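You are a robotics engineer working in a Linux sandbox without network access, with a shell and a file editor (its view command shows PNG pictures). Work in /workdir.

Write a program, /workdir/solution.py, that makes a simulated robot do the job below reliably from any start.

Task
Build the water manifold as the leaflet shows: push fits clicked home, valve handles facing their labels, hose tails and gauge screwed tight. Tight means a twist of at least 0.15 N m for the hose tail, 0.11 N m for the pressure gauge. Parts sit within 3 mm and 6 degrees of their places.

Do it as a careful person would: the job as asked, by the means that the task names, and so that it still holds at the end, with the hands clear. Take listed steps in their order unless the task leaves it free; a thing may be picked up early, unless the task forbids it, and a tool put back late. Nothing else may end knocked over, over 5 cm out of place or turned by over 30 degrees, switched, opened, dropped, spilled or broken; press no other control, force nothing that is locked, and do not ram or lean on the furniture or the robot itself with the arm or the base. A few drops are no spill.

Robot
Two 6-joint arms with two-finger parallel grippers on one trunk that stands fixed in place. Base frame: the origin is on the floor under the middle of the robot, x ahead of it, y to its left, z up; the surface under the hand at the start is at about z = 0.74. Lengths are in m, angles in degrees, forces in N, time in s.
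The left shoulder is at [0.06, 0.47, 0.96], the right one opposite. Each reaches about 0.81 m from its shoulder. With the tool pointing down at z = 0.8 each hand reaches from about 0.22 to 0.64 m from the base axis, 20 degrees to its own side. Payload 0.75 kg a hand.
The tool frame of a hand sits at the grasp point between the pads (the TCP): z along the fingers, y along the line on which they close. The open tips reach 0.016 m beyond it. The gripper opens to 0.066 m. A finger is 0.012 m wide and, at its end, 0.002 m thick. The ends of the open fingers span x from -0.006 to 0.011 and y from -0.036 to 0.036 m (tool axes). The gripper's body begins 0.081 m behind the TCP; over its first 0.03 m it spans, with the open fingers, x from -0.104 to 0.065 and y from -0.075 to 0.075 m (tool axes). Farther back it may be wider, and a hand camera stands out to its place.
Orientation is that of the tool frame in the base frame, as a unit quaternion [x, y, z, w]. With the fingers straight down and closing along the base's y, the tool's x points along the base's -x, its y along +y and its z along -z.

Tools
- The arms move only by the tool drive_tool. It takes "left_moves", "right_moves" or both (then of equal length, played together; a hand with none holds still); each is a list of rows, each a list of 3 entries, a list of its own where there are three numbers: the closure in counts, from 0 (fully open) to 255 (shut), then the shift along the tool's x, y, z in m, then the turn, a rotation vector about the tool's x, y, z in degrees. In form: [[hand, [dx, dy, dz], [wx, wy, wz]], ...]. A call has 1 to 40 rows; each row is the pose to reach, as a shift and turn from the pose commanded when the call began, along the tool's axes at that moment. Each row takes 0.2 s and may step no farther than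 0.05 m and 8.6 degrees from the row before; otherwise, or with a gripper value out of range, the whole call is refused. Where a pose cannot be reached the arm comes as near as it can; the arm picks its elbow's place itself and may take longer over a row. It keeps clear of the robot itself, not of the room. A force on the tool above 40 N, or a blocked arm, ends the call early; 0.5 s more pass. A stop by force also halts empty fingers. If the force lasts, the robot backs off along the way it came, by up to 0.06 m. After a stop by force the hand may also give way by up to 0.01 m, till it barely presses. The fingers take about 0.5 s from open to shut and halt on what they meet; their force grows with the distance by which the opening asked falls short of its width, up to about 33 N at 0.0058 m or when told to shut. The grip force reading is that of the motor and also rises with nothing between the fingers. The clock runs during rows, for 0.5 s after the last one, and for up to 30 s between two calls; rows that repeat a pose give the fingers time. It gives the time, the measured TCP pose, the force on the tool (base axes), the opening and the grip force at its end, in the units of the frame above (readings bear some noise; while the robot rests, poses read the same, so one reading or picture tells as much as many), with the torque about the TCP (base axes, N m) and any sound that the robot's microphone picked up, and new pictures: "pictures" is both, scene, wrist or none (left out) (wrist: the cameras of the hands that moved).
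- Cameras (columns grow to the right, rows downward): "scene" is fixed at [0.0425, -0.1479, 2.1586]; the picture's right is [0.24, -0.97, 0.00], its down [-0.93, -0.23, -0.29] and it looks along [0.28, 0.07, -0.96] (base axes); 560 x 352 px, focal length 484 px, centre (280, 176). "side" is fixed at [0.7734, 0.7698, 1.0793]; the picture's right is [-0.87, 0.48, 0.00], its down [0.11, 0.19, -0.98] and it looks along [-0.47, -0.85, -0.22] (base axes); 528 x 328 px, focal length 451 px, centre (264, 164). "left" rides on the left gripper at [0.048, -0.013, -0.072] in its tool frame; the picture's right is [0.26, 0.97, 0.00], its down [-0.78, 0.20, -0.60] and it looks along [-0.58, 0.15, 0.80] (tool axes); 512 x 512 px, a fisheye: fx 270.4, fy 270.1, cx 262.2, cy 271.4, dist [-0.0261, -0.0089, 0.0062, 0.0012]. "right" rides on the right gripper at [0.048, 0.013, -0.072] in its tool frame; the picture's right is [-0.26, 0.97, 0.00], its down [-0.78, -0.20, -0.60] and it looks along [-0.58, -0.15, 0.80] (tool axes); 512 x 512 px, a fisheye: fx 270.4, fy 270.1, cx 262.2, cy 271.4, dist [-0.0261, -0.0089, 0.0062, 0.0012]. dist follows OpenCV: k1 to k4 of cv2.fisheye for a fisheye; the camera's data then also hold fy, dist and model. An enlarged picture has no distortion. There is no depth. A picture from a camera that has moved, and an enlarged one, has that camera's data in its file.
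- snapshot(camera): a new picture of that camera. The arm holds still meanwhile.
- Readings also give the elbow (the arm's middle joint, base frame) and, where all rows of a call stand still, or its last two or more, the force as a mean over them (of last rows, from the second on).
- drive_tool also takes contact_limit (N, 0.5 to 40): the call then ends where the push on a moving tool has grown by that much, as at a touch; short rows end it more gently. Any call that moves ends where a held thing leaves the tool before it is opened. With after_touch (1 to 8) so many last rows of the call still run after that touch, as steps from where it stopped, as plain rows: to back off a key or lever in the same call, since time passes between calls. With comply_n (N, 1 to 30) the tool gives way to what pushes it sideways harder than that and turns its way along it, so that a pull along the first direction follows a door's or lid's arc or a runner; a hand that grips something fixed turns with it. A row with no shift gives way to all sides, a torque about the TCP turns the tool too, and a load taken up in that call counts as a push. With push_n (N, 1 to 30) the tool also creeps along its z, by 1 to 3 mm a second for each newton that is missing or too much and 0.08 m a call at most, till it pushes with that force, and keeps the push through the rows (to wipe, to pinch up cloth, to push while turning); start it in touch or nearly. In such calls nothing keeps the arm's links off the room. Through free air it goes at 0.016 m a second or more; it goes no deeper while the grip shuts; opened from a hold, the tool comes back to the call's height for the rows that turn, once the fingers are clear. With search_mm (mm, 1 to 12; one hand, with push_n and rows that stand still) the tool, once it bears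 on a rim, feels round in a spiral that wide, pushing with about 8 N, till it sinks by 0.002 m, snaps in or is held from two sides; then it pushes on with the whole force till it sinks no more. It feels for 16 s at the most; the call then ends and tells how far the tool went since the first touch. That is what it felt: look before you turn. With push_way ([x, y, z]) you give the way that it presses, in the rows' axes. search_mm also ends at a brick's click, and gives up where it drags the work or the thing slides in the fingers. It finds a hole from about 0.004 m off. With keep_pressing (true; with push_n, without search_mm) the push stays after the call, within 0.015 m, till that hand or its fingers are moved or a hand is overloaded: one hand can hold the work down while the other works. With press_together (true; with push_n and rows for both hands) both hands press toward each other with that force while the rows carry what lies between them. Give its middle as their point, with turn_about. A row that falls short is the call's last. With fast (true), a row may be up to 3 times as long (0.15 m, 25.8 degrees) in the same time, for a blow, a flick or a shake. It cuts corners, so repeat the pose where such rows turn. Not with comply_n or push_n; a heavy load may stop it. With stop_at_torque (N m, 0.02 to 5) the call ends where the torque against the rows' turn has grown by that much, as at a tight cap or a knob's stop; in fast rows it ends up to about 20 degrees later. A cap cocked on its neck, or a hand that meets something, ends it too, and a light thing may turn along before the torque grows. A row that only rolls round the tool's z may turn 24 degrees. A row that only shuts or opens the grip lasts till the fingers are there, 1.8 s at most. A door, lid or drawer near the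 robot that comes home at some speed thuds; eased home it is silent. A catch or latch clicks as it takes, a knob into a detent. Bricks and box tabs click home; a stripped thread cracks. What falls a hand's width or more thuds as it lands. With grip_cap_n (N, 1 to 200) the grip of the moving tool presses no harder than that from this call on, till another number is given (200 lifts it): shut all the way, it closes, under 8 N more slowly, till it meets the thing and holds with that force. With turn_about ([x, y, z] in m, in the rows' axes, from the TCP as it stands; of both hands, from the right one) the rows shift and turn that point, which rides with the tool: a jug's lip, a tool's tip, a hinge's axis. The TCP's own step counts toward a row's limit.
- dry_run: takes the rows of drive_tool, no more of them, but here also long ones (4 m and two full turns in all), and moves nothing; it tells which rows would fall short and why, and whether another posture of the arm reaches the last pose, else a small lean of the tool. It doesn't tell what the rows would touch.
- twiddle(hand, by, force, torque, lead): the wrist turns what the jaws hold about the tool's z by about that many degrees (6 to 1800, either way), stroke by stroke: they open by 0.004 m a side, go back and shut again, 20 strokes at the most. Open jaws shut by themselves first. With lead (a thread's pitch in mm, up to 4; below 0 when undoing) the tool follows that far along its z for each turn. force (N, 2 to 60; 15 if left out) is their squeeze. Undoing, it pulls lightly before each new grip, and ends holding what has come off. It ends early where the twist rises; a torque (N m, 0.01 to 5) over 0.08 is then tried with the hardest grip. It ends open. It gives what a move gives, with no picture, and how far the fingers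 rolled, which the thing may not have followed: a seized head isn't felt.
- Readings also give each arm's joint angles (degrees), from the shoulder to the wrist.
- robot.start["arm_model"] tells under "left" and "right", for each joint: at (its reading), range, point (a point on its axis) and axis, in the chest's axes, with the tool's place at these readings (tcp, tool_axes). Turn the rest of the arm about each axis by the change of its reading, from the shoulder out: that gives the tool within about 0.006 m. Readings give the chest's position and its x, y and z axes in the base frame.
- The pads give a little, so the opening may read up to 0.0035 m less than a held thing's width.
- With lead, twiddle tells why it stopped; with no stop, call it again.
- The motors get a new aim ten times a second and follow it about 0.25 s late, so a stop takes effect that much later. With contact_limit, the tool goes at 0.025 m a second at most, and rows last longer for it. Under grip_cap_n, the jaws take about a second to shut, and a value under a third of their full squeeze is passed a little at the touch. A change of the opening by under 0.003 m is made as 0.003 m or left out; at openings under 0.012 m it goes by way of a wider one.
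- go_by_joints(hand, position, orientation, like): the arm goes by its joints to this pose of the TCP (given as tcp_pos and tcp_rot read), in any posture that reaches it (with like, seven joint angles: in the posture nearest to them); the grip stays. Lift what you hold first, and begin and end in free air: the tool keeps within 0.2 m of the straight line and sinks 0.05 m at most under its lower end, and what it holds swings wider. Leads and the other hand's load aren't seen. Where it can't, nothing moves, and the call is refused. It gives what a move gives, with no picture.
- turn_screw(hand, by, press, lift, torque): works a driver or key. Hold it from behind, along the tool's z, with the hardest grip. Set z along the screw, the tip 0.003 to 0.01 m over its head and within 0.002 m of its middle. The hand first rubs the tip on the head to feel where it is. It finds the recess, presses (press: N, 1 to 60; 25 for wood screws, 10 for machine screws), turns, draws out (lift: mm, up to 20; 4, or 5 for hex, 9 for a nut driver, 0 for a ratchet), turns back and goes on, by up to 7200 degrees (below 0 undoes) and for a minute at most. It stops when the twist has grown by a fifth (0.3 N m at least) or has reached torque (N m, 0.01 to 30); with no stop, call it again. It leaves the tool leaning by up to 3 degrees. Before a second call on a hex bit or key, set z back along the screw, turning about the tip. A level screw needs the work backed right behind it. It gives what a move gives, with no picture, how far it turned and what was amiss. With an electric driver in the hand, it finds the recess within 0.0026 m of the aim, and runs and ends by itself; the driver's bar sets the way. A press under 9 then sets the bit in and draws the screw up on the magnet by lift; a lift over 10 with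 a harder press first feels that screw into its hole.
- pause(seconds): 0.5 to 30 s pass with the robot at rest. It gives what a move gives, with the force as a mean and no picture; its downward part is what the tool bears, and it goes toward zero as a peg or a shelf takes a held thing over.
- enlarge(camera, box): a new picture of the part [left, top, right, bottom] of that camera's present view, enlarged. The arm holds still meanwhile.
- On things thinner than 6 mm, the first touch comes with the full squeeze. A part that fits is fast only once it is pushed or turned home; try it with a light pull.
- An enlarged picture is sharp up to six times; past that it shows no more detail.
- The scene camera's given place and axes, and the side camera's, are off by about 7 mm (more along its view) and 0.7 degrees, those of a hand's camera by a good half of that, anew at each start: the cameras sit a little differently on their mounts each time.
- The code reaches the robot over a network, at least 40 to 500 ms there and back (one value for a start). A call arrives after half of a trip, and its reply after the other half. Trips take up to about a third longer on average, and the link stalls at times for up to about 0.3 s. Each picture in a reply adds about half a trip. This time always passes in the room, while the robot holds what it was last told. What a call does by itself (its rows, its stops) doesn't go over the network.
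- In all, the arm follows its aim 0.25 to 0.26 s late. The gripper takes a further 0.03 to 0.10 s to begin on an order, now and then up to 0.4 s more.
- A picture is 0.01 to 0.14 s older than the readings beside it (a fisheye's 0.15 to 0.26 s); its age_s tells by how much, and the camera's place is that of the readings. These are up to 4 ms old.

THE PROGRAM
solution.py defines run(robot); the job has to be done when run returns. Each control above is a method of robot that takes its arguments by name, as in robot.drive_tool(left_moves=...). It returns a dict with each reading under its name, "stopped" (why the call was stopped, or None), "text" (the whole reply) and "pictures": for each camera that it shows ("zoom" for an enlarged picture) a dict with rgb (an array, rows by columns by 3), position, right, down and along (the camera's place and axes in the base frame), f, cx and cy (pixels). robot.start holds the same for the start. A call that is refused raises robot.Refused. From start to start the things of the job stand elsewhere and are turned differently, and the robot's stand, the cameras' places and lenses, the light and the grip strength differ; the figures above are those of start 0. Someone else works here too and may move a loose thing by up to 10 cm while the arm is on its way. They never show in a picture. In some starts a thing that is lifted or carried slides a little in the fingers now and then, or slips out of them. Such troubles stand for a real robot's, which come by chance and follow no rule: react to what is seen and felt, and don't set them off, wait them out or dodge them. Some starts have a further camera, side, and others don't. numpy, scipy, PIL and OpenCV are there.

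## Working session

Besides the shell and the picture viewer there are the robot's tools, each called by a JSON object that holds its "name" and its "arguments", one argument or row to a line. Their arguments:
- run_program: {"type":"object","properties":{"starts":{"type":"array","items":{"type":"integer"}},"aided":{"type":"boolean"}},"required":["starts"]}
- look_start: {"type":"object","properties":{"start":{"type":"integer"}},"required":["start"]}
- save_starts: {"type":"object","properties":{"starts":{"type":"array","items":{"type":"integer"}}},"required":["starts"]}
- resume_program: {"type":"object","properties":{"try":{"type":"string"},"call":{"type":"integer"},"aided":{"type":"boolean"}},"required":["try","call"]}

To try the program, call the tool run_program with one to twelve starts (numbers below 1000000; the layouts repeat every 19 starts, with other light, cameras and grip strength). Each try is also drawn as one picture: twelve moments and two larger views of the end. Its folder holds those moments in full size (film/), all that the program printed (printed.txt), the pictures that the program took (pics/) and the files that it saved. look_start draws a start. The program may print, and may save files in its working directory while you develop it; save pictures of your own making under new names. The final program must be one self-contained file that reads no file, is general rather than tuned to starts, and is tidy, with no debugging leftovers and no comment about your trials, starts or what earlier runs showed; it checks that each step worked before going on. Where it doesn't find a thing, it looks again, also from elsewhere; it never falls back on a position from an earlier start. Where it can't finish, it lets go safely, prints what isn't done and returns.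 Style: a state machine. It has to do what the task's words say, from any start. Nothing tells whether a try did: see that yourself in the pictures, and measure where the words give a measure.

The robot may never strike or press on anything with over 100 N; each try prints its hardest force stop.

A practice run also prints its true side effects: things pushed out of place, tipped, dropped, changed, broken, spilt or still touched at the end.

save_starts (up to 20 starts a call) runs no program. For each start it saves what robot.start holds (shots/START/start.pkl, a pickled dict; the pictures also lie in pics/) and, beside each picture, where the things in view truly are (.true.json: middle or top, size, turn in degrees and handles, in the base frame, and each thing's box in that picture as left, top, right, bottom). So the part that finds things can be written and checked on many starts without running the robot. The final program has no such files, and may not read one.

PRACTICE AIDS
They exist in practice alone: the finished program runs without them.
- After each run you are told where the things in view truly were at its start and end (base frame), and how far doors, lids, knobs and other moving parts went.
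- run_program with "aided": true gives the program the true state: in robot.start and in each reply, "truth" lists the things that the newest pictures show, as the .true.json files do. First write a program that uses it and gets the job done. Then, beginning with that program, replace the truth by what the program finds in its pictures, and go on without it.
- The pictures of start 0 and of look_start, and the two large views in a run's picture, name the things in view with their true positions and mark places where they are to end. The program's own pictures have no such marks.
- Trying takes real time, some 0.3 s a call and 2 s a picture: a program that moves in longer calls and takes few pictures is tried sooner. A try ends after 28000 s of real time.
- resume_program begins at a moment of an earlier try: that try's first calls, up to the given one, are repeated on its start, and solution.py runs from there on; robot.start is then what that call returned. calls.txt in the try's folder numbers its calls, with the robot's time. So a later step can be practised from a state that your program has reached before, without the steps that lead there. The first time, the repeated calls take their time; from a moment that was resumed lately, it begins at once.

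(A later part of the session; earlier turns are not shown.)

```bash
cd /workdir && cat src/70_hands.py
```

```text
# ------------------------------------------------------------------------------------ looking
PARKED = np.array([84.0, -40, 128, 0, 88, 0])
LEAST_SHARE, GOOD_SHARE = 0.35, 0.6         # of a part's edges, for it to count as seen, and as seen beyond doubt


class Eyes:
    """Measures through the cameras of the hands, and keeps track of what a hand holds."""

    def __init__(self, robot, plan):
        self.robot, self.plan, self.arms = robot, plan, plan.arms
        self.held = self.in_hand = None     # the part in a hand, and its pose in the tool's frame

    def find_mount(self, arm):
        """Where the hand camera really sits, from where it sees the open finger tips.

        The brighter of two pictures, pixel by pixel, leaves little but the fingers dark."""
        picture = dict(arm.grip(WIDEST, 200, hold=1, pictures='wrist')['pictures'][arm.side])
        if self.robot.start[arm.side + '_opening'] > WIDEST - MM and arm.side in self.robot.start['pictures']:
            picture['rgb'] = np.maximum(picture['rgb'], self.robot.start['pictures'][arm.side]['rgb'])
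        view = View(picture)
        stated = inv(view.stated) @ forward(arm.side, arm.q)
        tips = finger_solids(WIDEST, FINGER[:2], 0)
        starts = [search([view], tips, shift(z=k * 0.006) @ stated, spread(3, 0.1, inv(stated))) for k in range(-2, 3)]
        fits = [refine([view], tips, stated, spread(4, 0.3, inv(stated)), start=start) for start in starts]
        arm.mount = max(fits, key=lambda fit: fit.share).T
        log('mount', arm.side, [round(fit.share, 2) for fit in fits], show(inv(stated) @ arm.mount))  #dev

    def fixed(self, *spared):
        """The solids of the board, with the bodies of the parts that are fast on it."""
        return BOARD + [p.solids[0].moved(p.T) for p in self.plan.parts if p.state == 'fast' and p not in spared]

    def scenery(self, seen, *spared):
        """What a camera that sees the board at that pose may see besides the fixed solids."""
        parts = [p for p in self.plan.parts if p not in spared and p is not self.held]
        return [(TABLE, seen)] + [(p.solids[p.state == 'fast':], seen @ p.T) for p in parts]

    def around(self, arm, *spared):
        """The same for a hand's camera, with the fingers and what they hold."""
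        bodies = self.scenery(inv(arm.camera()), *spared) + [(finger_solids(arm.opening), arm.mount)]
        if self.held and self.held not in spared:
            bodies.append((self.held.solids, arm.mount @ self.in_hand))
        return bodies

    def evidence(self, arm, view, *spared):
        seen = inv(arm.camera())
        evidence = Evidence(view, seen, [(self.fixed(*spared) + TRIM, seen)] + self.around(arm, *spared), arm.tint)
        arm.tint = evidence.tint
        return evidence

    def fit(self, arm, view, part, T, doubt):
        """Fits a part that is expected at T on the board; gives its pose there and the fit."""
        seen = inv(arm.camera())
        fit = align([view], part.solids, seen @ T, doubt, self.around(arm, part) + [(self.fixed(part), seen)])
        return arm.camera() @ fit.T, fit

    def look(self, arm):
        """Takes a picture once the arm is at rest, and corrects the arm's calibration by the board in it."""
        if arm.side not in arm.reply.get('pictures', {}):
            arm.send([arm.command] * 2, pictures='wrist')
        view = View(arm.reply['pictures'][arm.side])
        doubt = 2 * arm.board_doubt() + spread(1.5, 0.5, arm.tool())
        at_hand = adjoint(inv(arm.tool())) @ doubt @ adjoint(inv(arm.tool())).T
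        unsure = np.trace(at_hand[:3, :3]) > (4.5 * MM) ** 2
        for method in (refine, align)[int(unsure):]:
            fit = method([view], self.fixed(), inv(arm.camera()), doubt, self.around(arm))
            log('    look', arm.side, method.__name__, round(fit.share, 2), round(fit.count), show(inv(arm.tool()) @ arm.camera() @ fit.T @ arm.tool()))  #dev
            if fit.share > 0.55 and fit.count > 60:
                arm.calibrate(fit)
                break
        return view

    def close_up(self, arm, view, points, margin):
        """An enlarged picture of some points on the board, with a margin around them."""
        seen = apply(inv(arm.camera()), np.reshape(points, (-1, 3)))
        uv, reach = view.project(seen), view.f * margin / norm(seen, axis=1)[:, None]
        low, high = (uv - reach).min(0), (uv + reach).max(0)
        half = np.clip((high - low).max() / 2, 45, 150)
        corner = np.clip((low + high) / 2 - half, 0, view.size - 2 * half)
        box = np.r_[corner, corner + 2 * half].round().astype(int).tolist()
        return View(self.robot.enlarge(camera=arm.side, box=box)['pictures']['zoom'])

    def locate(self, arm, part):
        """Corrects a resting part's pose by a close look, or forgets the part if it is not there."""
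        kind, view = part.kind, self.look(arm)
        for _ in range(3):
            before = part.middle
            close = self.evidence(arm, self.close_up(arm, view, before, kind.size + 0.015), part)
            guesses = [part.T, *part.others] + [kind.reversed(part.T)] * (kind.family == 'riser')
            poses, share = close.judge(kind, [guesses], 4)
            log('locate', kind.name, close.table, round(close.cover(kind, poses[0]), 2), show(inv(shift(*before)) @ poses[0] @ inv(part.T) @ shift(*before)))  #dev
            if share < GOOD_SHARE:
                options = [close.measure(kind, close.scan(kind, seed)) for seed in close.seeds(kind)[:2]]
                poses, share = close.judge(kind, [[poses[0]] + [found[0] for found, _ in options]], 2)
                log('  again', close.table, round(close.cover(kind, poses[0]), 2), show(inv(shift(*before)) @ poses[0] @ inv(part.T) @ shift(*before)))  #dev
            note_fit(self, arm, close.view, part, part.T, poses[0], share)  #dev
            if share < LEAST_SHARE or (share + close.cover(kind, poses[0]) < 0.45 and not part.is_aloft):
                break
            swapped = part.tried and poses[0][:3, 2] @ part.T[:3, 2] < 0
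            part.T, part.others = kind.reversed(poses[0]) if swapped else poses[0], ()
            tell(arm, part)  #dev
            if norm(part.middle - before) < 0.008:
                return
        self.plan.parts.remove(part)
        self.plan.mirages.append(part)
        raise Trouble(f'the {kind.name} is not where it was seen')

    def see_held(self, arm, view, mm, degrees):
        """Measures how the held part sits between the fingers; it may have slid there."""
        part, T = self.held, arm.tool() @ self.in_hand
        close, fits = self.close_up(arm, view, apply(T, part.kind.corners), 0.008), []
        for mm, degrees, discount in ((mm, degrees, 0), (6, 14, 0.06)):
            doubt = spread([mm, 0.5, mm], [1, degrees, 1], inv(self.in_hand))
            found, fit = self.fit(arm, close, part, T, doubt + spread(0, [0, 0, degrees * (not part.kind.is_round)]))
            log('held', part.kind.name, round(fit.share, 2), round(fit.count), show(inv(arm.tool()) @ found @ inv(self.in_hand)))  #dev
            fits.append((fit.share - discount, found))
            if fit.share > GOOD_SHARE + 0.1:
                break
        share, found = max(fits, key=lambda option: option[0])
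        note_fit(self, arm, close, part, T, found, share)  #dev
        if share < LEAST_SHARE:
            raise Trouble(f'the {part.kind.name} is not seen in the hand')
        self.in_hand = inv(arm.tool()) @ found

    def see_manifold(self, arm, view, point, reach=0.03):
        """How far from its nominal place this arm now finds a point of the manifold, and the close-up of it."""
        close = self.close_up(arm, view, point, reach)
        doubt = arm.board_doubt() + spread(0.7, 0.1, shift(*point))
        fit = refine([view, close], self.fixed(), inv(arm.camera()), doubt, self.around(arm), reaches=(6, 3))
        log('    shift', round(fit.share, 2), round(fit.count), ((apply(arm.camera() @ fit.T, point) - point) * 1000).round(1))  #dev
        if fit.share < LEAST_SHARE:
            raise Trouble('the manifold is not where it was seen')
        return shift(*apply(arm.camera() @ fit.T, point) - point), close

    def see_standing(self, arm, part, goal):
        """Measures a part that stands in or near its place; gives its pose and whether it showed beyond doubt."""
        kind = part.kind
        moved, close = self.see_manifold(arm, self.look(arm), part.middle, kind.size + 0.008)
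        T = moved @ upright_to(part.T, shift(*goal[:2, 3], part.T[2, 3]))
        evidence = self.evidence(arm, close, part)
        if not kind.is_round:
            T = T @ rz(max(np.arange(-180, 180, 6.0), key=lambda a: evidence.handle(kind, T @ rz(a)) - abs(a) / 400))
        options = [self.fit(arm, close, part, T, spread([1, 1, 2.5], [1.5, 1.5, 5]))]
        if kind is WASHER:
            askew = sorted((T @ wedged for wedged in WEDGED), key=lambda T: -evidence.ring(T)[0])[:5]
            options += [self.fit(arm, close, part, T, spread(1.5, 8, shift(*kind.middle))) for T in askew]
            log('  rings', [(round(fit.share, 2), *np.round(evidence.ring(T), 2)) for T, fit in options])  #dev
            options = [(T, fit) for T, fit in options if evidence.ring(T)[1] > 0.7]
        if not options:
            return None, False
        found, fit = max(options, key=lambda option: option[1].share + (kind is WASHER and evidence.ring(option[0])[0]))
        sure = fit.share > 0.55
        if not kind.is_round:
            sure = sure and fit.cov[5, 5] < rad(0.5) ** 2 and evidence.handle(kind, found) > 0.1
        log('  standing', kind.name, [round(fit.share, 2)], sure, 0 if kind.is_round else round(evidence.handle(kind, found), 2), show(inv(goal) @ inv(moved) @ found), deg(np.sqrt(fit.cov[5, 5])).round(2))  #dev
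        note_fit(self, arm, close, part, T, found, fit.share)  #dev
        tell(arm, part)  #dev
        return (inv(moved) @ found, sure) if fit.share > LEAST_SHARE else (None, False)


# ----------------------------------------------------------------------------------- handling
Stroke = collections.namedtuple('Stroke', 'arm axis tool width opening angle')


class Hands(Eyes):
    """Moves the arms among the parts, and the parts with them."""

    def __init__(self, robot, plan):
        super().__init__(robot, plan)
        self.width = self.taken_at = None   # of the grip on the held part

    def travel(self, arm, q):
        """Takes an arm to joint angles by a free path, with the other arm out of the way."""
        if not np.isfinite(q).all():
            raise Trouble(f'the {arm.side} arm cannot reach there')
        if q is not PARKED:
            self.park(*(other for other in self.arms if other is not arm))
        for stop in self.plan.path(arm, q, [part_spheres(self.held.kind, self.in_hand)] if self.held else []):
            if self.held:
                arm.glide(stop)
            else:
                arm.go(stop)

    def park(self, *arms):
        for arm in arms:
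            if np.abs(arm.q - PARKED).max() > 5:
                self.travel(arm, PARKED)

    def go_and_look(self, arms, target, azimuth, lean, distance):
        """Points the best placed of the arms' cameras at a target; gives that arm and its view."""
        views = [self.plan.viewpoint(arm, target, azimuth, lean, distance) for arm in arms]
        (cost, q), arm = min(zip(views, arms), key=lambda option: option[0][0])
        if np.isinf(cost):
            return None, None
        self.travel(arm, q)
        if arm.mount is None:
            self.find_mount(arm)
        return arm, self.look(arm)

    def approach(self, arm, tool, q, opening):
        """Brings the open fingers before a grip."""
        self.travel(arm, arm.joints(backed_off(tool), q[4] < 0))
        arm.grip(opening, 200, hold=1, pictures='wrist')

    @staticmethod
    def reach(arm, tool):
        """Moves the open fingers in around a part."""
        arm.line(tool @ shift(z=-0.03))
        arm.line(tool, pace=0.005, wrench=np.zeros(6), contact_limit=20)
        if norm(arm.tool()[:3, 3] - tool[:3, 3]) > 0.007:
            raise Trouble(f'something is in the way of the {arm.side} hand')
        miss = arm.settle(np.zeros(3), tool[:3, 3], 1.2 * MM, 0 if arm.reply['stopped'] else 2)
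        log('   reach miss', (miss * 1000).round(1), 'lean', angle_between(tool[:3, 2], [0, 0, -1]).round(), arm.q.round())  #dev

    @staticmethod
    def clasp(arm, kind, width):
        """Shuts the fingers on a part."""
        arm.grip(0, kind.squeeze, hold=1)
        if not -0.007 < arm.opening - width < 0.003:
            raise Trouble(f'the fingers did not close on the {kind.name}')

    @staticmethod
    def withdraw(arm, opening):
        """Opens the fingers and backs away along them."""
        arm.grip(opening, 200, hold=1)
        arm.line(backed_off(arm.tool()), pace=0.014, hold=2, pictures='wrist')

    def pick(self, arm, part, place, fitting):
        """Takes a part with a grip that suits the place it is bound for, and lifts it.

        Gives False if a close look shows that it lies otherwise, so that there is no such grip."""
        kind, near = part.kind, None
        for _ in range(5):
            grip = self.plan.grip(arm, part, place, fitting, near)
            if grip is None:
                return False
            tool, q, self.width, opening = grip
            if near is not None and np.abs(q - near).max() < 20:
                break
            self.approach(arm, tool, q, opening)
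            self.locate(arm, part)
            near = q
        else:
            raise Trouble(f'the {kind.name} looks different from each side')
        if abs(arm.opening - opening) > 2 * MM:
            arm.grip(opening)
        self.reach(arm, tool)
        self.clasp(arm, kind, self.width)
        log('pick', kind.name, arm.side, 'width', self.width, arm.opening, arm.reply[arm.side + '_finger_force'])  #dev
        self.held, self.in_hand, self.taken_at, part.state = part, inv(tool) @ part.T, (tool, q), 'held'
        if kind is WASHER:
            across, squash = self.in_hand[1, :3] * [1, 1, 0], 0.9 * max(1 - arm.opening / self.width, 0)
            part.solids = [WASHER.solids[0].moved(pose(np.eye(3) - squash * np.outer(across, across), (0, 0, 0)))]
        arm.line(lifted(arm.tool()), pace=0.015, hold=2, pictures='wrist')
        self.see_held(arm, self.look(arm), 3, 6)
        return True

    def carry(self, arm, place, height, fitting=False):
        """Brings the held part over a place; gives the tool's pose there and how wide to open."""
        cost, tool, q, opening = self.plan.placing(arm, self.held, self.in_hand, self.width, place, fitting)
        if np.isinf(cost):
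            raise Trouble(f'the {self.held.kind.name} cannot be held at its place')
        self.travel(arm, arm.joints(lifted(tool), q[4] < 0))
        arm.line(shift(z=height) @ tool, hold=2, pictures='wrist')
        return tool, opening

    def let_go(self, arm, opening, state, T):
        part = self.held
        part.T, part.state, part.solids, self.held = T, state, part.kind.solids, None
        self.withdraw(arm, opening)

    def lower(self, arm, T, opening):
        """Lets the held part down till it rests at T, and leaves it there."""
        low = shift(z=-0.3 * MM) @ T
        arm.line(low @ inv(self.in_hand), pace=0.005)
        miss = arm.settle(self.in_hand[:3, 3], low[:3, 3], MM, 2)
        log('set down', (miss * 1000).round(1), arm.force.round(1))  #dev
        self.let_go(arm, opening, 'loose', T)

    def set_down(self, arm, place):
        part = self.held
        tool, opening = self.carry(arm, place, 0.015)
        self.see_held(arm, self.look(arm), 1.5, 3)
        self.lower(arm, upright_to(tool @ self.in_hand, place), opening)
        self.locate(arm, part)

    def put_back(self, arm):
        """Returns the held part to where it was taken."""
        tool, q = self.taken_at
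        self.travel(arm, arm.joints(lifted(tool), q[4] < 0))
        corners = apply(tool @ self.in_hand, self.held.kind.corners)
        rise = np.clip((ground(corners[:, :2], -2 * MM) - corners[:, 2]).max(), 0, 0.02)
        self.lower(arm, shift(z=rise) @ tool @ self.in_hand, open_width(self.width, FINGER_GAPS[1]))

    def offer(self, arm, goal, height, carrier):
        """Holds the part over the mouth of its place, which lies so high over the goal and may be a carrier's.

        Gives the part's pose at the goal as this arm finds it, the mouth's offset and how wide to open there."""
        tool, opening = self.carry(arm, goal, height + 0.008, True)
        view = self.look(arm)
        self.see_held(arm, view, 1.5, 3)
        moved, close = self.see_manifold(arm, view, goal[:3, 3] + [0, 0, height - 0.012])
        aside = np.zeros(2)
        if carrier:
            socket = inv(carrier.T) @ shift(*carrier.T[:2, 3], SOCKET_TOP * MM)
            found, fit = self.fit(arm, close, carrier, moved @ carrier.T, spread(0.3, [1, 1, 0.5], socket))
            aside = (apply(found @ inv(carrier.T), carrier.mouth) - apply(moved, carrier.mouth))[:2] * (fit.share > 0.5)
            log('    carrier', round(fit.share, 2), (aside * 1000).round(1))  #dev
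        return upright_to(tool @ self.in_hand, moved @ goal), aside, opening

    def enter(self, arm, place, height, depth):
        """Lines the held part up so high over a place, and lowers it by the depth."""
        arm.line(shift(z=height + 0.003) @ place @ inv(self.in_hand), pace=0.004)
        arm.settle(self.in_hand[:3, 3], place[:3, 3] + [0, 0, height + 0.002], 0.8 * MM, 3)
        state(arm, self, place, 'offered')  #dev
        arm.line(shift(z=height - depth) @ place @ inv(self.in_hand), pace=0.003)
        state(arm, self, place, 'lowered')  #dev

    def height(self, arm, place):
        return (arm.tool() @ self.in_hand)[2, 3] - place[2, 3]

    @staticmethod
    def bearing_down(arm, axis, force):
        """The wrench about the TCP of a push down an upright axis."""
        return np.r_[0, 0, -force, np.cross(axis[:3, 3] - arm.tool()[:3, 3], [0, 0, -force])]

    def push(self, arm, place, force):
        """Pushes the held part a step down toward its place, with about that force."""
        tool = shift(z=self.height(arm, place) - 0.003) @ place @ inv(self.in_hand)
        arm.follow([arm.joints(tool)], hold=1, wrench=self.bearing_down(arm, place, force))
        state(arm, self, place, f'push {force}')  #dev
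        if arm.opening < self.width / 2 and 'snap' not in arm.heard:
            raise Trouble(f'the {self.held.kind.name} slipped out of the fingers')

    @staticmethod
    def ease(arm):
        """Takes the push off, and leaves the hand where it is."""
        arm.way *= 0.3
        arm.follow([arm.q], wrench=np.zeros(6))

    def take_standing(self, part, angle):
        """Puts open fingers around a part on the manifold, to turn it by the angle or a part of it."""
        stroke = self.plan.stroke(part, angle)
        if stroke is None:
            raise Trouble(f'no grip to turn the {part.kind.name}')
        arm, tool, q, width, opening, angle = stroke
        self.approach(arm, tool, q, opening)
        moved = self.see_manifold(arm, self.look(arm), part.middle - [0, 0, 0.012])[0]
        self.reach(arm, moved @ tool)
        log('  stroke', arm.side, 'width', width, 'angle', round(angle, 1))  #dev
        return Stroke(arm, moved @ part.T, moved @ tool, width, opening, angle)

    @staticmethod
    def swing(stroke, start, end, pace=6.5, **options):
        """Turns the hand about the stroke's axis from one angle to another; gives the angle reached."""
        arm, axis, tool = stroke[:3]
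        angles = np.linspace(start, end, int(abs(end - start) / pace) + 2)[1:]
        arm.follow(arm.joints(axis @ rz(angles) @ inv(axis) @ tool), **options)
        middle = (start + end) / 2
        return middle + wrap(heading((arm.tool() @ inv(tool))[:3, 0]) - middle)

    @staticmethod
    def moment(stroke):
        """The torque on the hand about the stroke's axis, as it reads with the joints' friction."""
        arm = stroke.arm
        return arm.torque[2] + np.cross(arm.tool()[:3, 3] - stroke.axis[:3, 3], arm.force)[2]

    def wrench_on(self, stroke, kind, angle, force, **options):
        """Grips, bears down, turns and lets go; gives the angle turned and the moment then (infinity at a stop)."""
        arm = stroke.arm
        self.clasp(arm, kind, stroke.width)
        for share in (0.5, 1) if force > 10 else ():
            stroke = stroke._replace(tool=shift(z=-0.5 * MM) @ stroke.tool)
            self.swing(stroke, 0, 0, hold=1, wrench=self.bearing_down(arm, stroke.axis, share * force))
        before = arm.torque[2], arm.force[2]  #dev
        turned = self.swing(stroke, 0, angle, wrench=self.bearing_down(arm, stroke.axis, force), **options)
        stopped = arm.reply['stopped']
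        log(f'  turned {turned:.1f} of {angle:.1f} F{force} {bool(stopped)} tz {before[0]:.2f} {arm.torque[2]:.2f} Fz {before[1]:.0f} {arm.force[2]:.0f}', show(inv(stroke.axis @ rz(turned)) @ arm.tool() @ inv(stroke.tool) @ stroke.axis), arm.opening)  #dev
        if stopped and 'torque' not in stopped:
            raise Trouble(f'the {arm.side} arm was {stopped}')
        moment = np.inf if stopped else self.moment(stroke)
        if not stopped:
            self.ease(arm)
        arm.grip(stroke.opening, 200, hold=1)
        return turned, moment
```

```bash
cd /workdir && cat src/40_arm.py; cat dev/log.py; cat dev/lg.sh; cat dev/ed.py
```

```text
# ---------------------------------------------------------------------------------- the arms
SHOULDER = dict(left=(0.06, 0.47, 0.96), right=(0.06, -0.47, 0.96))
UPPER_ARM, FOREARM, HAND_LENGTH = (0.06, 0.0, 0.3), 0.3, 0.1997
LOWEST = np.array([-40, -60, 30, -170, -100, -170])      # joint angles that the program keeps within
HIGHEST = np.array([85, 68, 152, 170, 115, 170])
LEAST_PITCH = 9                                          # the wrist is singular at zero
MOST_ROWS = 40
COMPLIANCE = np.array([0.13, 0.13, 0.11, 0.65, 0.35, 0.65])      # degrees per N m


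def joint_frames(side, q):
    """The frames of the six joints and of the tool, in the base frame."""
    s = -1 if side == 'left' else 1
    q = np.moveaxis(np.asarray(q, float), -1, 0)
    links = (shift(*SHOULDER[side]) @ rz(s * q[0]), ry(q[1]), shift(*UPPER_ARM) @ ry(q[2] - 90),
             shift(FOREARM) @ rx(s * q[3]), ry(q[4]), rx(s * q[5]), shift(HAND_LENGTH) @ ry(90))
    return list(itertools.accumulate(links, np.matmul))


def forward(side, q):
    return joint_frames(side, q)[-1]


def inverse(side, T, flipped=False):
    """The joint angles for tool poses (NaN where out of reach); flipped bends the wrist the other way."""
    s = -1 if side == 'left' else 1
    wrist = T[..., :3, 3] - HAND_LENGTH * T[..., :3, 2] - SHOULDER[side]
    azimuth, out, far = heading(wrist), np.hypot(wrist[..., 0], wrist[..., 1]), norm(wrist, axis=-1)
    upper, offset = norm(UPPER_ARM), deg(np.arctan2(UPPER_ARM[0], UPPER_ARM[2]))
    with np.errstate(invalid='ignore'):
        rise = np.arccos((upper ** 2 + far ** 2 - FOREARM ** 2) / (2 * upper * far))
        bend = np.arccos((far ** 2 - upper ** 2 - FOREARM ** 2) / (2 * upper * FOREARM))
    shoulder, elbow = deg(np.arctan2(out, wrist[..., 2]) - rise) - offset, deg(bend) + offset
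    M = ry(90 - shoulder - elbow) @ rz(-azimuth) @ T @ ry(-90)
    way = np.where(flipped, -1, 1)
    return np.stack([s * azimuth, shoulder, elbow, s * deg(np.arctan2(way * M[..., 1, 0], -way * M[..., 2, 0])),
                     way * deg(np.arccos(np.clip(M[..., 0, 0], -1, 1))),
                     s * deg(np.arctan2(way * M[..., 0, 1], way * M[..., 0, 2]))], -1)


def jacobian(side, q, point=None):
    """How a point of the hand (the TCP if none) moves and turns with each joint, per radian."""
    s = -1 if side == 'left' else 1
    frames = np.array(joint_frames(side, q))
    axes = frames[np.arange(6), :3, [2, 1, 1, 0, 1, 0]] * np.array([s, 1, 1, s, 1, s])[:, None]
    point = frames[6, :3, 3] if point is None else point
    return np.hstack([np.cross(axes, point - frames[:6, :3, 3]), axes]).T


def gravity_torques(side, q):
    frames = joint_frames(side, q)
    shoulder, elbow, wrist = (frames[k][:3, 3] for k in (0, 2, 3))
    masses = ((0.8, (shoulder + elbow) / 2, 2), (0.75, (elbow + wrist) / 2, 3),
              (1.0, wrist + 0.08 * frames[6][:3, 2], 6))
    return sum(-9.81 * kg * jacobian(side, q, at)[2] * (np.arange(6) < joints) for kg, at, joints in masses)


class Trouble(Exception):
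    """A step did not go as planned; the state machine recovers from it."""


class Arm:
    """One arm: its calibration against the board, and moves that make up for sag and friction."""

    def __init__(self, robot, side, board):
        self.robot, self.side = robot, side
        self.board = board                  # the board's pose, as this arm finds it
        self.offsets = np.zeros(6)          # true joint angles less the readings
        self.cov = np.diag(np.r_[rad([1.5, 1.5, 1.5, 2.5, 2.5, 4]), 0.02, 0.02, 0.004, rad([0.1, 0.1, 0.8])] ** 2)
        self.mount = None                   # the tool's pose in the hand camera's frame
        self.tint = None                    # that camera's colour cast
        self.bias = np.zeros(6)             # the lag of each joint that the model of sag and friction misses
        self.closure, self.squeeze, self.heard = 0, 200, ''
        self.take(robot.start)
        self.at_rest()

    def at_rest(self):
        """Takes the motors' command to be what holds the arm where it is, as it is after any stop."""
        self.way = np.zeros(6)
        self.command = self.q + self.lead(self.q, self.way)

    def take(self, reply):
        """Notes the readings of a reply. The tool's pose reads finer than the joints, so both are used."""
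        side = self.side
        q = np.delete(np.array(reply[side + '_joint angles'], float), 2)
        T = forward(side, q)
        turned = Rotation.from_quat(reply[side + '_tcp_rot']) * Rotation.from_matrix(T[:3, :3].T)
        weight = 1 / np.array([1e-4] * 3 + [6e-4] * 3)
        A = jacobian(side, q) * weight[:, None]
        miss = np.r_[reply[side + '_tcp_pos'] - T[:3, 3], turned.as_rotvec()] * weight
        self.q = q + deg(np.linalg.solve(A.T @ A + np.eye(6) / rad(0.035) ** 2, A.T @ miss))
        self.opening = reply[side + '_opening']
        back = self.board[:3, :3].T
        self.force = back @ reply.get(side + '_mean force', reply[side + '_ft_force'])
        self.torque = back @ reply[side + '_ft_torque']
        self.reply = reply
        self.heard += ' '.join(re.findall('^heard:.*', reply['text'], re.MULTILINE))
        return reply

    def tool(self, q=None):
        """The tool's true pose on the board."""
        return inv(self.board) @ forward(self.side, (self.q if q is None else q) + self.offsets)

    def camera(self):
        return self.tool() @ inv(self.mount)

    def joints(self, T, flipped=None):
        """The joint readings at which the tool truly has the poses T."""
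        return inverse(self.side, self.board @ T, self.q[4] < 0 if flipped is None else flipped) - self.offsets

    def sight(self):
        """How the board would seem to move with each error of the calibration."""
        J = jacobian(self.side, self.q + self.offsets, np.zeros(3))
        return np.hstack([-adjoint(inv(self.board)) @ J, np.eye(6)])

    def slack(self):
        """What the calibration cannot explain, as a motion of the board."""
        return spread(0.5, 0.25, self.tool() @ shift(z=-0.1))

    def board_doubt(self):
        H = self.sight()
        return H @ self.cov @ H.T + self.slack()

    def calibrate(self, fit):
        """Learns from a fit of the board in this arm's camera."""
        H = self.sight()
        gain = self.cov @ H.T @ np.linalg.inv(self.board_doubt() + fit.cov)
        step = gain @ untwist(self.camera() @ fit.T)
        self.offsets = self.offsets + deg(step[:6])
        self.board = self.board @ twist(step[6:])
        self.cov = self.cov - gain @ H @ self.cov
        self.cov[6:, 6:] += spread([0.25, 0.25, 0], [0, 0, 0.04])      # the board is loose

    def lead(self, q, way, wrench=None):
        """How far the command must run ahead of joints that move that way, with that wrench on the work."""
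        torque = gravity_torques(self.side, q)
        if wrench is not None:
            R = self.board[:3, :3]
            torque = torque - jacobian(self.side, q).T @ np.r_[R @ wrench[:3], R @ wrench[3:]]
        friction = np.array([0.1, 0.2, 0.33, 0.24, 0.22, 0.24]) + [0, 0.075, 0, 0, 0, 0] * np.abs(torque)
        return self.bias + [0, -0.15, 0, 0, -0.07, 0] - COMPLIANCE * torque + way * friction

    def go(self, q, splits=3):
        """Goes by the joints, in free air; where the robot finds no such way, in shorter legs."""
        way = np.clip(self.way + (q - self.q) / 0.05, -1, 1)
        command = q + self.lead(q, way) - self.bias / 2
        aim = forward(self.side, command)
        try:
            self.take(self.robot.go_by_joints(
                hand=self.side, position=aim[:3, 3].tolist(), like=np.insert(command, 2, 0).tolist(),
                orientation=Rotation.from_matrix(aim[:3, :3]).as_quat().tolist()))
            self.command, self.way, self.bias = command, way, self.bias / 2
        except self.robot.Refused as refusal:
            log('REFUSED', splits, self.side, self.q.round(), q.round(), refusal)  #dev
            if splits:
                stops = self.q + np.outer((0.5, 0.35, 0.65), q - self.q)
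                self.go(max(stops, key=lambda stop: min(abs(stop[4]), LEAST_PITCH)), splits - 1)
                self.go(q, splits - 1)
            elif q[4] * self.q[4] > 0:
                self.follow([q])
        self.check_arrival(q)

    def glide(self, q):
        """Goes the same way gently, in rows; these cannot pass a straight wrist."""
        n = int(np.ceil((np.abs(q - self.q) / [3, 3, 3, 6, 6, 6]).max()))
        path = np.linspace(self.q, q, n + 1)[1:]
        straight = np.flatnonzero(np.abs(path[:-1, 4]) < LEAST_PITCH)
        if len(straight):
            self.follow(path[:straight[0]])
            self.go(path[straight[-1] + 1])
            path = path[straight[-1] + 2:]
        self.follow(path)
        self.check_arrival(q)

    def check_arrival(self, q):
        if self.reply['stopped'] or np.abs(self.q - q).max() > 5:
            self.at_rest()
            raise Trouble(f'the {self.side} arm did not get where it was sent')

    def send(self, commands, **options):
        """Plays joint commands as rows of drive_tool, with more rows between those too far apart."""
        steps = []
        for before, command in zip([self.command] + list(commands), commands):
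            poses = forward(self.side, np.linspace(before, command, 9))
            d = np.array([untwist(T) for T in inv(poses[:-1]) @ poses[1:]]) * 8
            n = 1 + int(max(norm(d[:, :3], axis=1).max() / 0.04, deg(norm(d[:, 3:], axis=1)).max() / 7.5))
            steps += list(np.linspace(before, command, n + 1)[1:])
        pictures = options.pop('pictures', 'none')
        while steps:
            moves = [untwist(T) for T in inv(forward(self.side, self.command)) @ forward(self.side, steps[:MOST_ROWS])]
            moves = list(itertools.takewhile(lambda d: norm(d[3:]) < rad(150), moves))
            rows = [[self.closure, d[:3].tolist(), deg(d[3:]).tolist()] for d in moves]
            try:
                self.take(self.robot.drive_tool(**{self.side + '_moves': rows}, **options, grip_cap_n=self.squeeze,
                                                pictures=pictures if len(rows) == len(steps) else 'none'))
            except self.robot.Refused as refusal:
                raise Trouble(f'the {self.side} arm refused a move: {refusal}')
            self.command, steps = steps[len(rows) - 1], steps[len(rows):]
            if self.reply['stopped']:
                self.at_rest()
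                break
        return self.reply

    def follow(self, path, hold=0, wrench=None, joints=6, **options):
        """Follows joint angles, one row each; only so many joints from the shoulder get a new command.

        With a wrench it works against something, and a stop is no trouble."""
        if not len(path):
            return
        if not np.isfinite(path).all():
            raise Trouble(f'the {self.side} arm cannot reach there')
        commands, before, start = [], self.q, self.q
        for q in path:
            self.way = np.clip(self.way + (q - before) / 0.04, -1, 1)
            commands.append(np.where(np.arange(6) < joints, q + self.lead(q, self.way, wrench), self.command))
            before = q
        stopped = self.send(commands + commands[-1:] * hold, **options)['stopped']
        if wrench is None:
            if stopped:
                raise Trouble(f'the {self.side} arm was {stopped}')
            asked = (np.abs(self.way) > 0.9) & (np.abs(path[-1] - start) > 0.04) & (np.arange(6) < joints)
            gain = np.array([0.6, 0.6, 0.6, 0.15, 0.5, 0.15])
            self.bias += asked * gain * np.clip(path[-1] - self.q, -0.4, 0.4)

    def line(self, goal, pace=0.02, **options):
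        """Moves the tool straight to a pose, by the pace in each row."""
        start = self.tool()
        d = untwist(inv(start) @ goal)
        n = int(max(1, np.ceil(norm(d[:3]) / pace), np.ceil(deg(norm(d[3:])) / 5)))
        self.follow(self.joints(np.array([start @ twist(d * k / n) for k in range(1, n + 1)])), **options)

    def settle(self, point, goal, within=0.6 * MM, tries=4):
        """Brings a point of the hand (tool frame) to the goal, with the large joints alone."""
        for _ in range(tries):
            here = apply(self.tool(), point)
            if norm((goal - here) * [1, 1, 0.6]) < within:
                break
            J = jacobian(self.side, self.q + self.offsets, apply(self.board, here))[:3, :3]
            step = deg(np.linalg.solve(J, self.board[:3, :3] @ (goal - here)))
            self.follow([self.q + np.r_[step, 0, 0, 0]], joints=3)
        return goal - apply(self.tool(), point)

    def grip(self, opening, squeeze=None, hold=0, **options):
        """Moves the fingers only."""
        self.closure = int(np.clip(255 * (1 - opening / WIDEST), 0, 255))
        self.squeeze = squeeze or self.squeeze
        return self.send([self.command] * (1 + hold), **options)


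import sys,pickle,time,traceback
sys.path.insert(0,'/workdir/dev')
LOG=open('log.txt','w'); CLOCK=[0.0]; CALLS=[]; DEV={}
def log(*a): print(f'{CLOCK[0]:6.1f}',*a,file=LOG,flush=True)
def show(T):
    d=untwist(T); return f'{(d[:3]*1000).round(1)} {deg(d[3:]).round(1)}'
np.set_printoptions(suppress=True,linewidth=200,precision=3,legacy="1.25")
_take=Arm.take
def take(arm,reply):
    r=_take(arm,reply); CLOCK[0]=reply.get('t',CLOCK[0])
    if reply.get('stopped') and 'torque grew' not in reply['stopped']: log('STOP',reply['stopped'])
    for line in reply.get('text','').splitlines():
        if line.startswith('heard') or not line.startswith(('t:','left_','right_','chest','truth','stopped')) and line.strip() and 'joints allow' not in line: log('  TEXT',line[:200])
    CALLS.append((CLOCK[0],arm.side,getattr(arm,'command',None),arm.q,arm.force,arm.torque,arm.opening))
    return r
Arm.take=take
def state(arm,H,goal,t):
    T=arm.tool()@H.in_hand; log('   ',t,show(inv(shift(*goal[:3,3]))@T@inv(goal)@shift(*goal[:3,3])),'F',arm.force.round(1),'T',arm.torque.round(2))
def tell(arm,part,what=''):
    tr=arm.reply.get('truth') or []
    for x in tr:
        if x['name']=='manifold pipe': DEV['B']=shift(x['centre'][0],x['centre'][1],0.74)@rz(wrap(2*(x['yaw']+90))/2)
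    if not tr or 'B' not in DEV: return
    for x in tr:
        c=apply(inv(DEV['B']),x['centre'])
        if 'manifold' not in x['name'] and norm((c-part.middle)*[1,1,0.3])<0.02: what+=f" | {x['name'].split()[-1]} {(c*1000).round()} y{x['yaw']+90:.0f} t{x.get('tilt')}"
    log('  truth',what,'mine',(part.middle*1000).round())
FITS=[]
def note_fit(H,arm,view,part,T,T2,share):
    if share<0.55 and len(FITS)<24:
        import truth
        seen=inv(arm.camera()); o=H.around(arm,part)+[(H.fixed(part),seen)]
        FITS.append(truth.label(truth.draw(view,[(part.solids,seen@T,(255,0,0)),(part.solids,seen@T2,(0,255,0))],o,gamma=0.6),f'{CLOCK[0]:.0f} {part.kind.name} {share:.2f}'))
def dump_world(plan,name,**more):
    pickle.dump(dict(parts=[(p.kind.name,p.T,p.state) for p in plan.parts],leaflet=[(b.frame,b.half) for b in plan.leaflet],arms=[(a.side,a.q,a.board,a.offsets,a.opening,a.mount) for a in plan.arms],**more),open(f'{name}{CLOCK[0]:.0f}.pkl','wb'))
_path=Planner.path
def path_(plan,arm,goal,load=()):
    t=time.process_time()
    try: r=_path(plan,arm,goal,load)
    except Trouble: dump_world(plan,'path',side=arm.side,goal=goal,load=load); raise
    if load or len(r)>2: log('    path',len(r),'top',arm.tool(r)[:,2,3].max().round(2),round(time.process_time()-t,1))
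    return r
Planner.path=path_
_recover=Builder.recover
def recover(b): dump_world(b.plan,'trouble',in_hand=b.hands.in_hand); return _recover(b)
Builder.recover=recover
class Counted:
    """counts the calls, so that a checkpoint knows where to resume"""
    def __init__(self,robot): self._r=robot; self.start=robot.start; self.Refused=robot.Refused; self.n=0
    def __getattr__(self,name):
        f=getattr(self._r,name)
        def g(**k): r=f(**k); self.n+=1; return r
        return g
_choose=Builder.choose
def choose(b):
    done=sum(s.done for s in b.slots)
    if done>=DEV.get('stop',99): return b.finish
    if done!=DEV.get('done') and all(a.mount is not None for a in b.arms):
        DEV['done']=done; P=b.plan.parts
        st=dict(parts=[(p.kind.name,p.T,p.state,p.others) for p in P],slots=[(P.index(s.part) if s.part else None,s.done,s.turned) for s in b.slots],
            arms=[{k:v for k,v in vars(a).items() if k not in('robot','reply')} for a in b.arms],leaflet=[(x.frame,x.half) for x in b.plan.leaflet],sightings=b.sightings,
            start={k:v for k,v in b.robot.start.items()},B=DEV.get('B'),n=b.robot.n)
        st['start']['pictures']={k:{} for k in st['start']['pictures']}
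        pickle.dump(st,open(f'ck{done}.pkl','wb')); log('CHECKPOINT',done,'call',b.robot.n)
    return _choose(b)
Builder.choose=choose
def resumed(robot,path):
    path,*stop=path.split(); DEV['stop']=int((stop+[99])[0])
    st=pickle.load(open(path,'rb')); now=robot.pause(seconds=0.5); robot.start=dict(st['start']); robot.n+=st['n']; b=Builder(robot); own={k.name:k for k in KINDS}
    for n,T,state,others in st['parts']: p=Part(own[n],T,*others); p.state=state; b.plan.parts.append(p)
    for s,(i,done,turned) in zip(b.slots,st['slots']): s.part,s.done,s.turned=None if i is None else b.plan.parts[i],done,turned
    for a,v in zip(b.arms,st['arms']): vars(a).update(v); a.take(now)
    b.plan.leaflet=[Block(f,h) for f,h in st['leaflet']]; b.leaflet=b.plan.leaflet[0].frame@shift(-15*MM,0,-147.5*MM); b.sightings=st['sightings']; b.start=b.choose; b.vetted=set(b.loose())
    if st['B'] is not None: DEV['B']=st['B']
    return b
def run(robot):
    import truth,os
    t0=time.process_time(); w0=time.time(); robot=Counted(robot)
    for x in robot.start.get('truth') or []:
        if x['name']=='manifold pipe': DEV['B']=shift(x['centre'][0],x['centre'][1],0.74)
    try: (resumed(robot,open('/workdir/dev/RESUME').read().strip()) if robot.start.get('t',1)>1 else Builder(robot)).run()
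    except Exception: log(traceback.format_exc()); print(traceback.format_exc()[-600:])
    log('cpu',round(time.process_time()-t0),'wall',round(time.time()-w0))
    pickle.dump(CALLS,open('calls.pkl','wb'))
    if FITS: truth.sheet(FITS,4,'fits.png',0.6)
#!/bin/bash
# lg.sh run from to [pattern]: a run's log between two times
awk -v a=$2 -v b=$3 '$1>=a && $1<=b' /workdir/runs/$1/log.txt | grep -v "joints allow" | grep -E "${4:-.}" | sed -E 's/np.float64\(([^)]*)\)/\1/g; s/\| pipe \[[^]]*46.\] y-90.0 t0//; s/ +/ /g; s/\[ /[/g; s/\. / /g; s/\.\]/]/g' | cut -c1-${5:-170}
def sub(path,old,new,count=1):
    path='/workdir/src/'+path if '/' not in path else path
    s=open(path).read(); assert s.count(old)>=1,(path,old); open(path,'w').write(s.replace(old,new,count))
def between(path,a,b,new):
    path='/workdir/src/'+path if '/' not in path else path
    s=open(path).read(); i=s.index(a); j=s.index(b,i) if b else len(s); open(path,'w').write(s[:i]+new+s[j:])
G,SH,F,M,A,P,S,H,B='00_geometry.py 10_shapes.py 20_fitting.py 30_models.py 40_arm.py 50_planning.py 60_survey.py 70_hands.py 80_builder.py'.split()
```

```bash
cd /workdir && cp final_v1.py solution.py && ls -lt dev | head -12 && ls runs | tail -8
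```

```text
total 243768
drwxr-xr-x 2 agent agent      4096 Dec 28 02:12 __pycache__
-rw-r--r-- 1 agent agent        31 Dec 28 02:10 RESUME
-rw-r--r-- 1 agent agent     13505 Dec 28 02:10 ck_3042_10.pkl
-rw-r--r-- 1 agent agent     13502 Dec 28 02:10 ck_3053_10.pkl
-rw-r--r-- 1 agent agent    134295 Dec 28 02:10 sol.py
-rw-r--r-- 1 agent agent      1589 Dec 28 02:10 exp_twist.py
-rw-r--r-- 1 agent agent     13553 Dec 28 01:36 ck_3046_end.pkl
-rw-r--r-- 1 agent agent      1165 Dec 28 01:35 t70.py
-rw-r--r-- 1 agent agent     13556 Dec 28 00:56 ck_3053_end.pkl
-rw-r--r-- 1 agent agent      1293 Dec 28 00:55 t69.py
-rw-r--r-- 1 agent agent     13823 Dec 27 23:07 ck_3053_9.pkl
034_start5028
034_start5029
034_start5030
034_start5032
034_start5033
035_start3053
036_start3046
037_start3053
```

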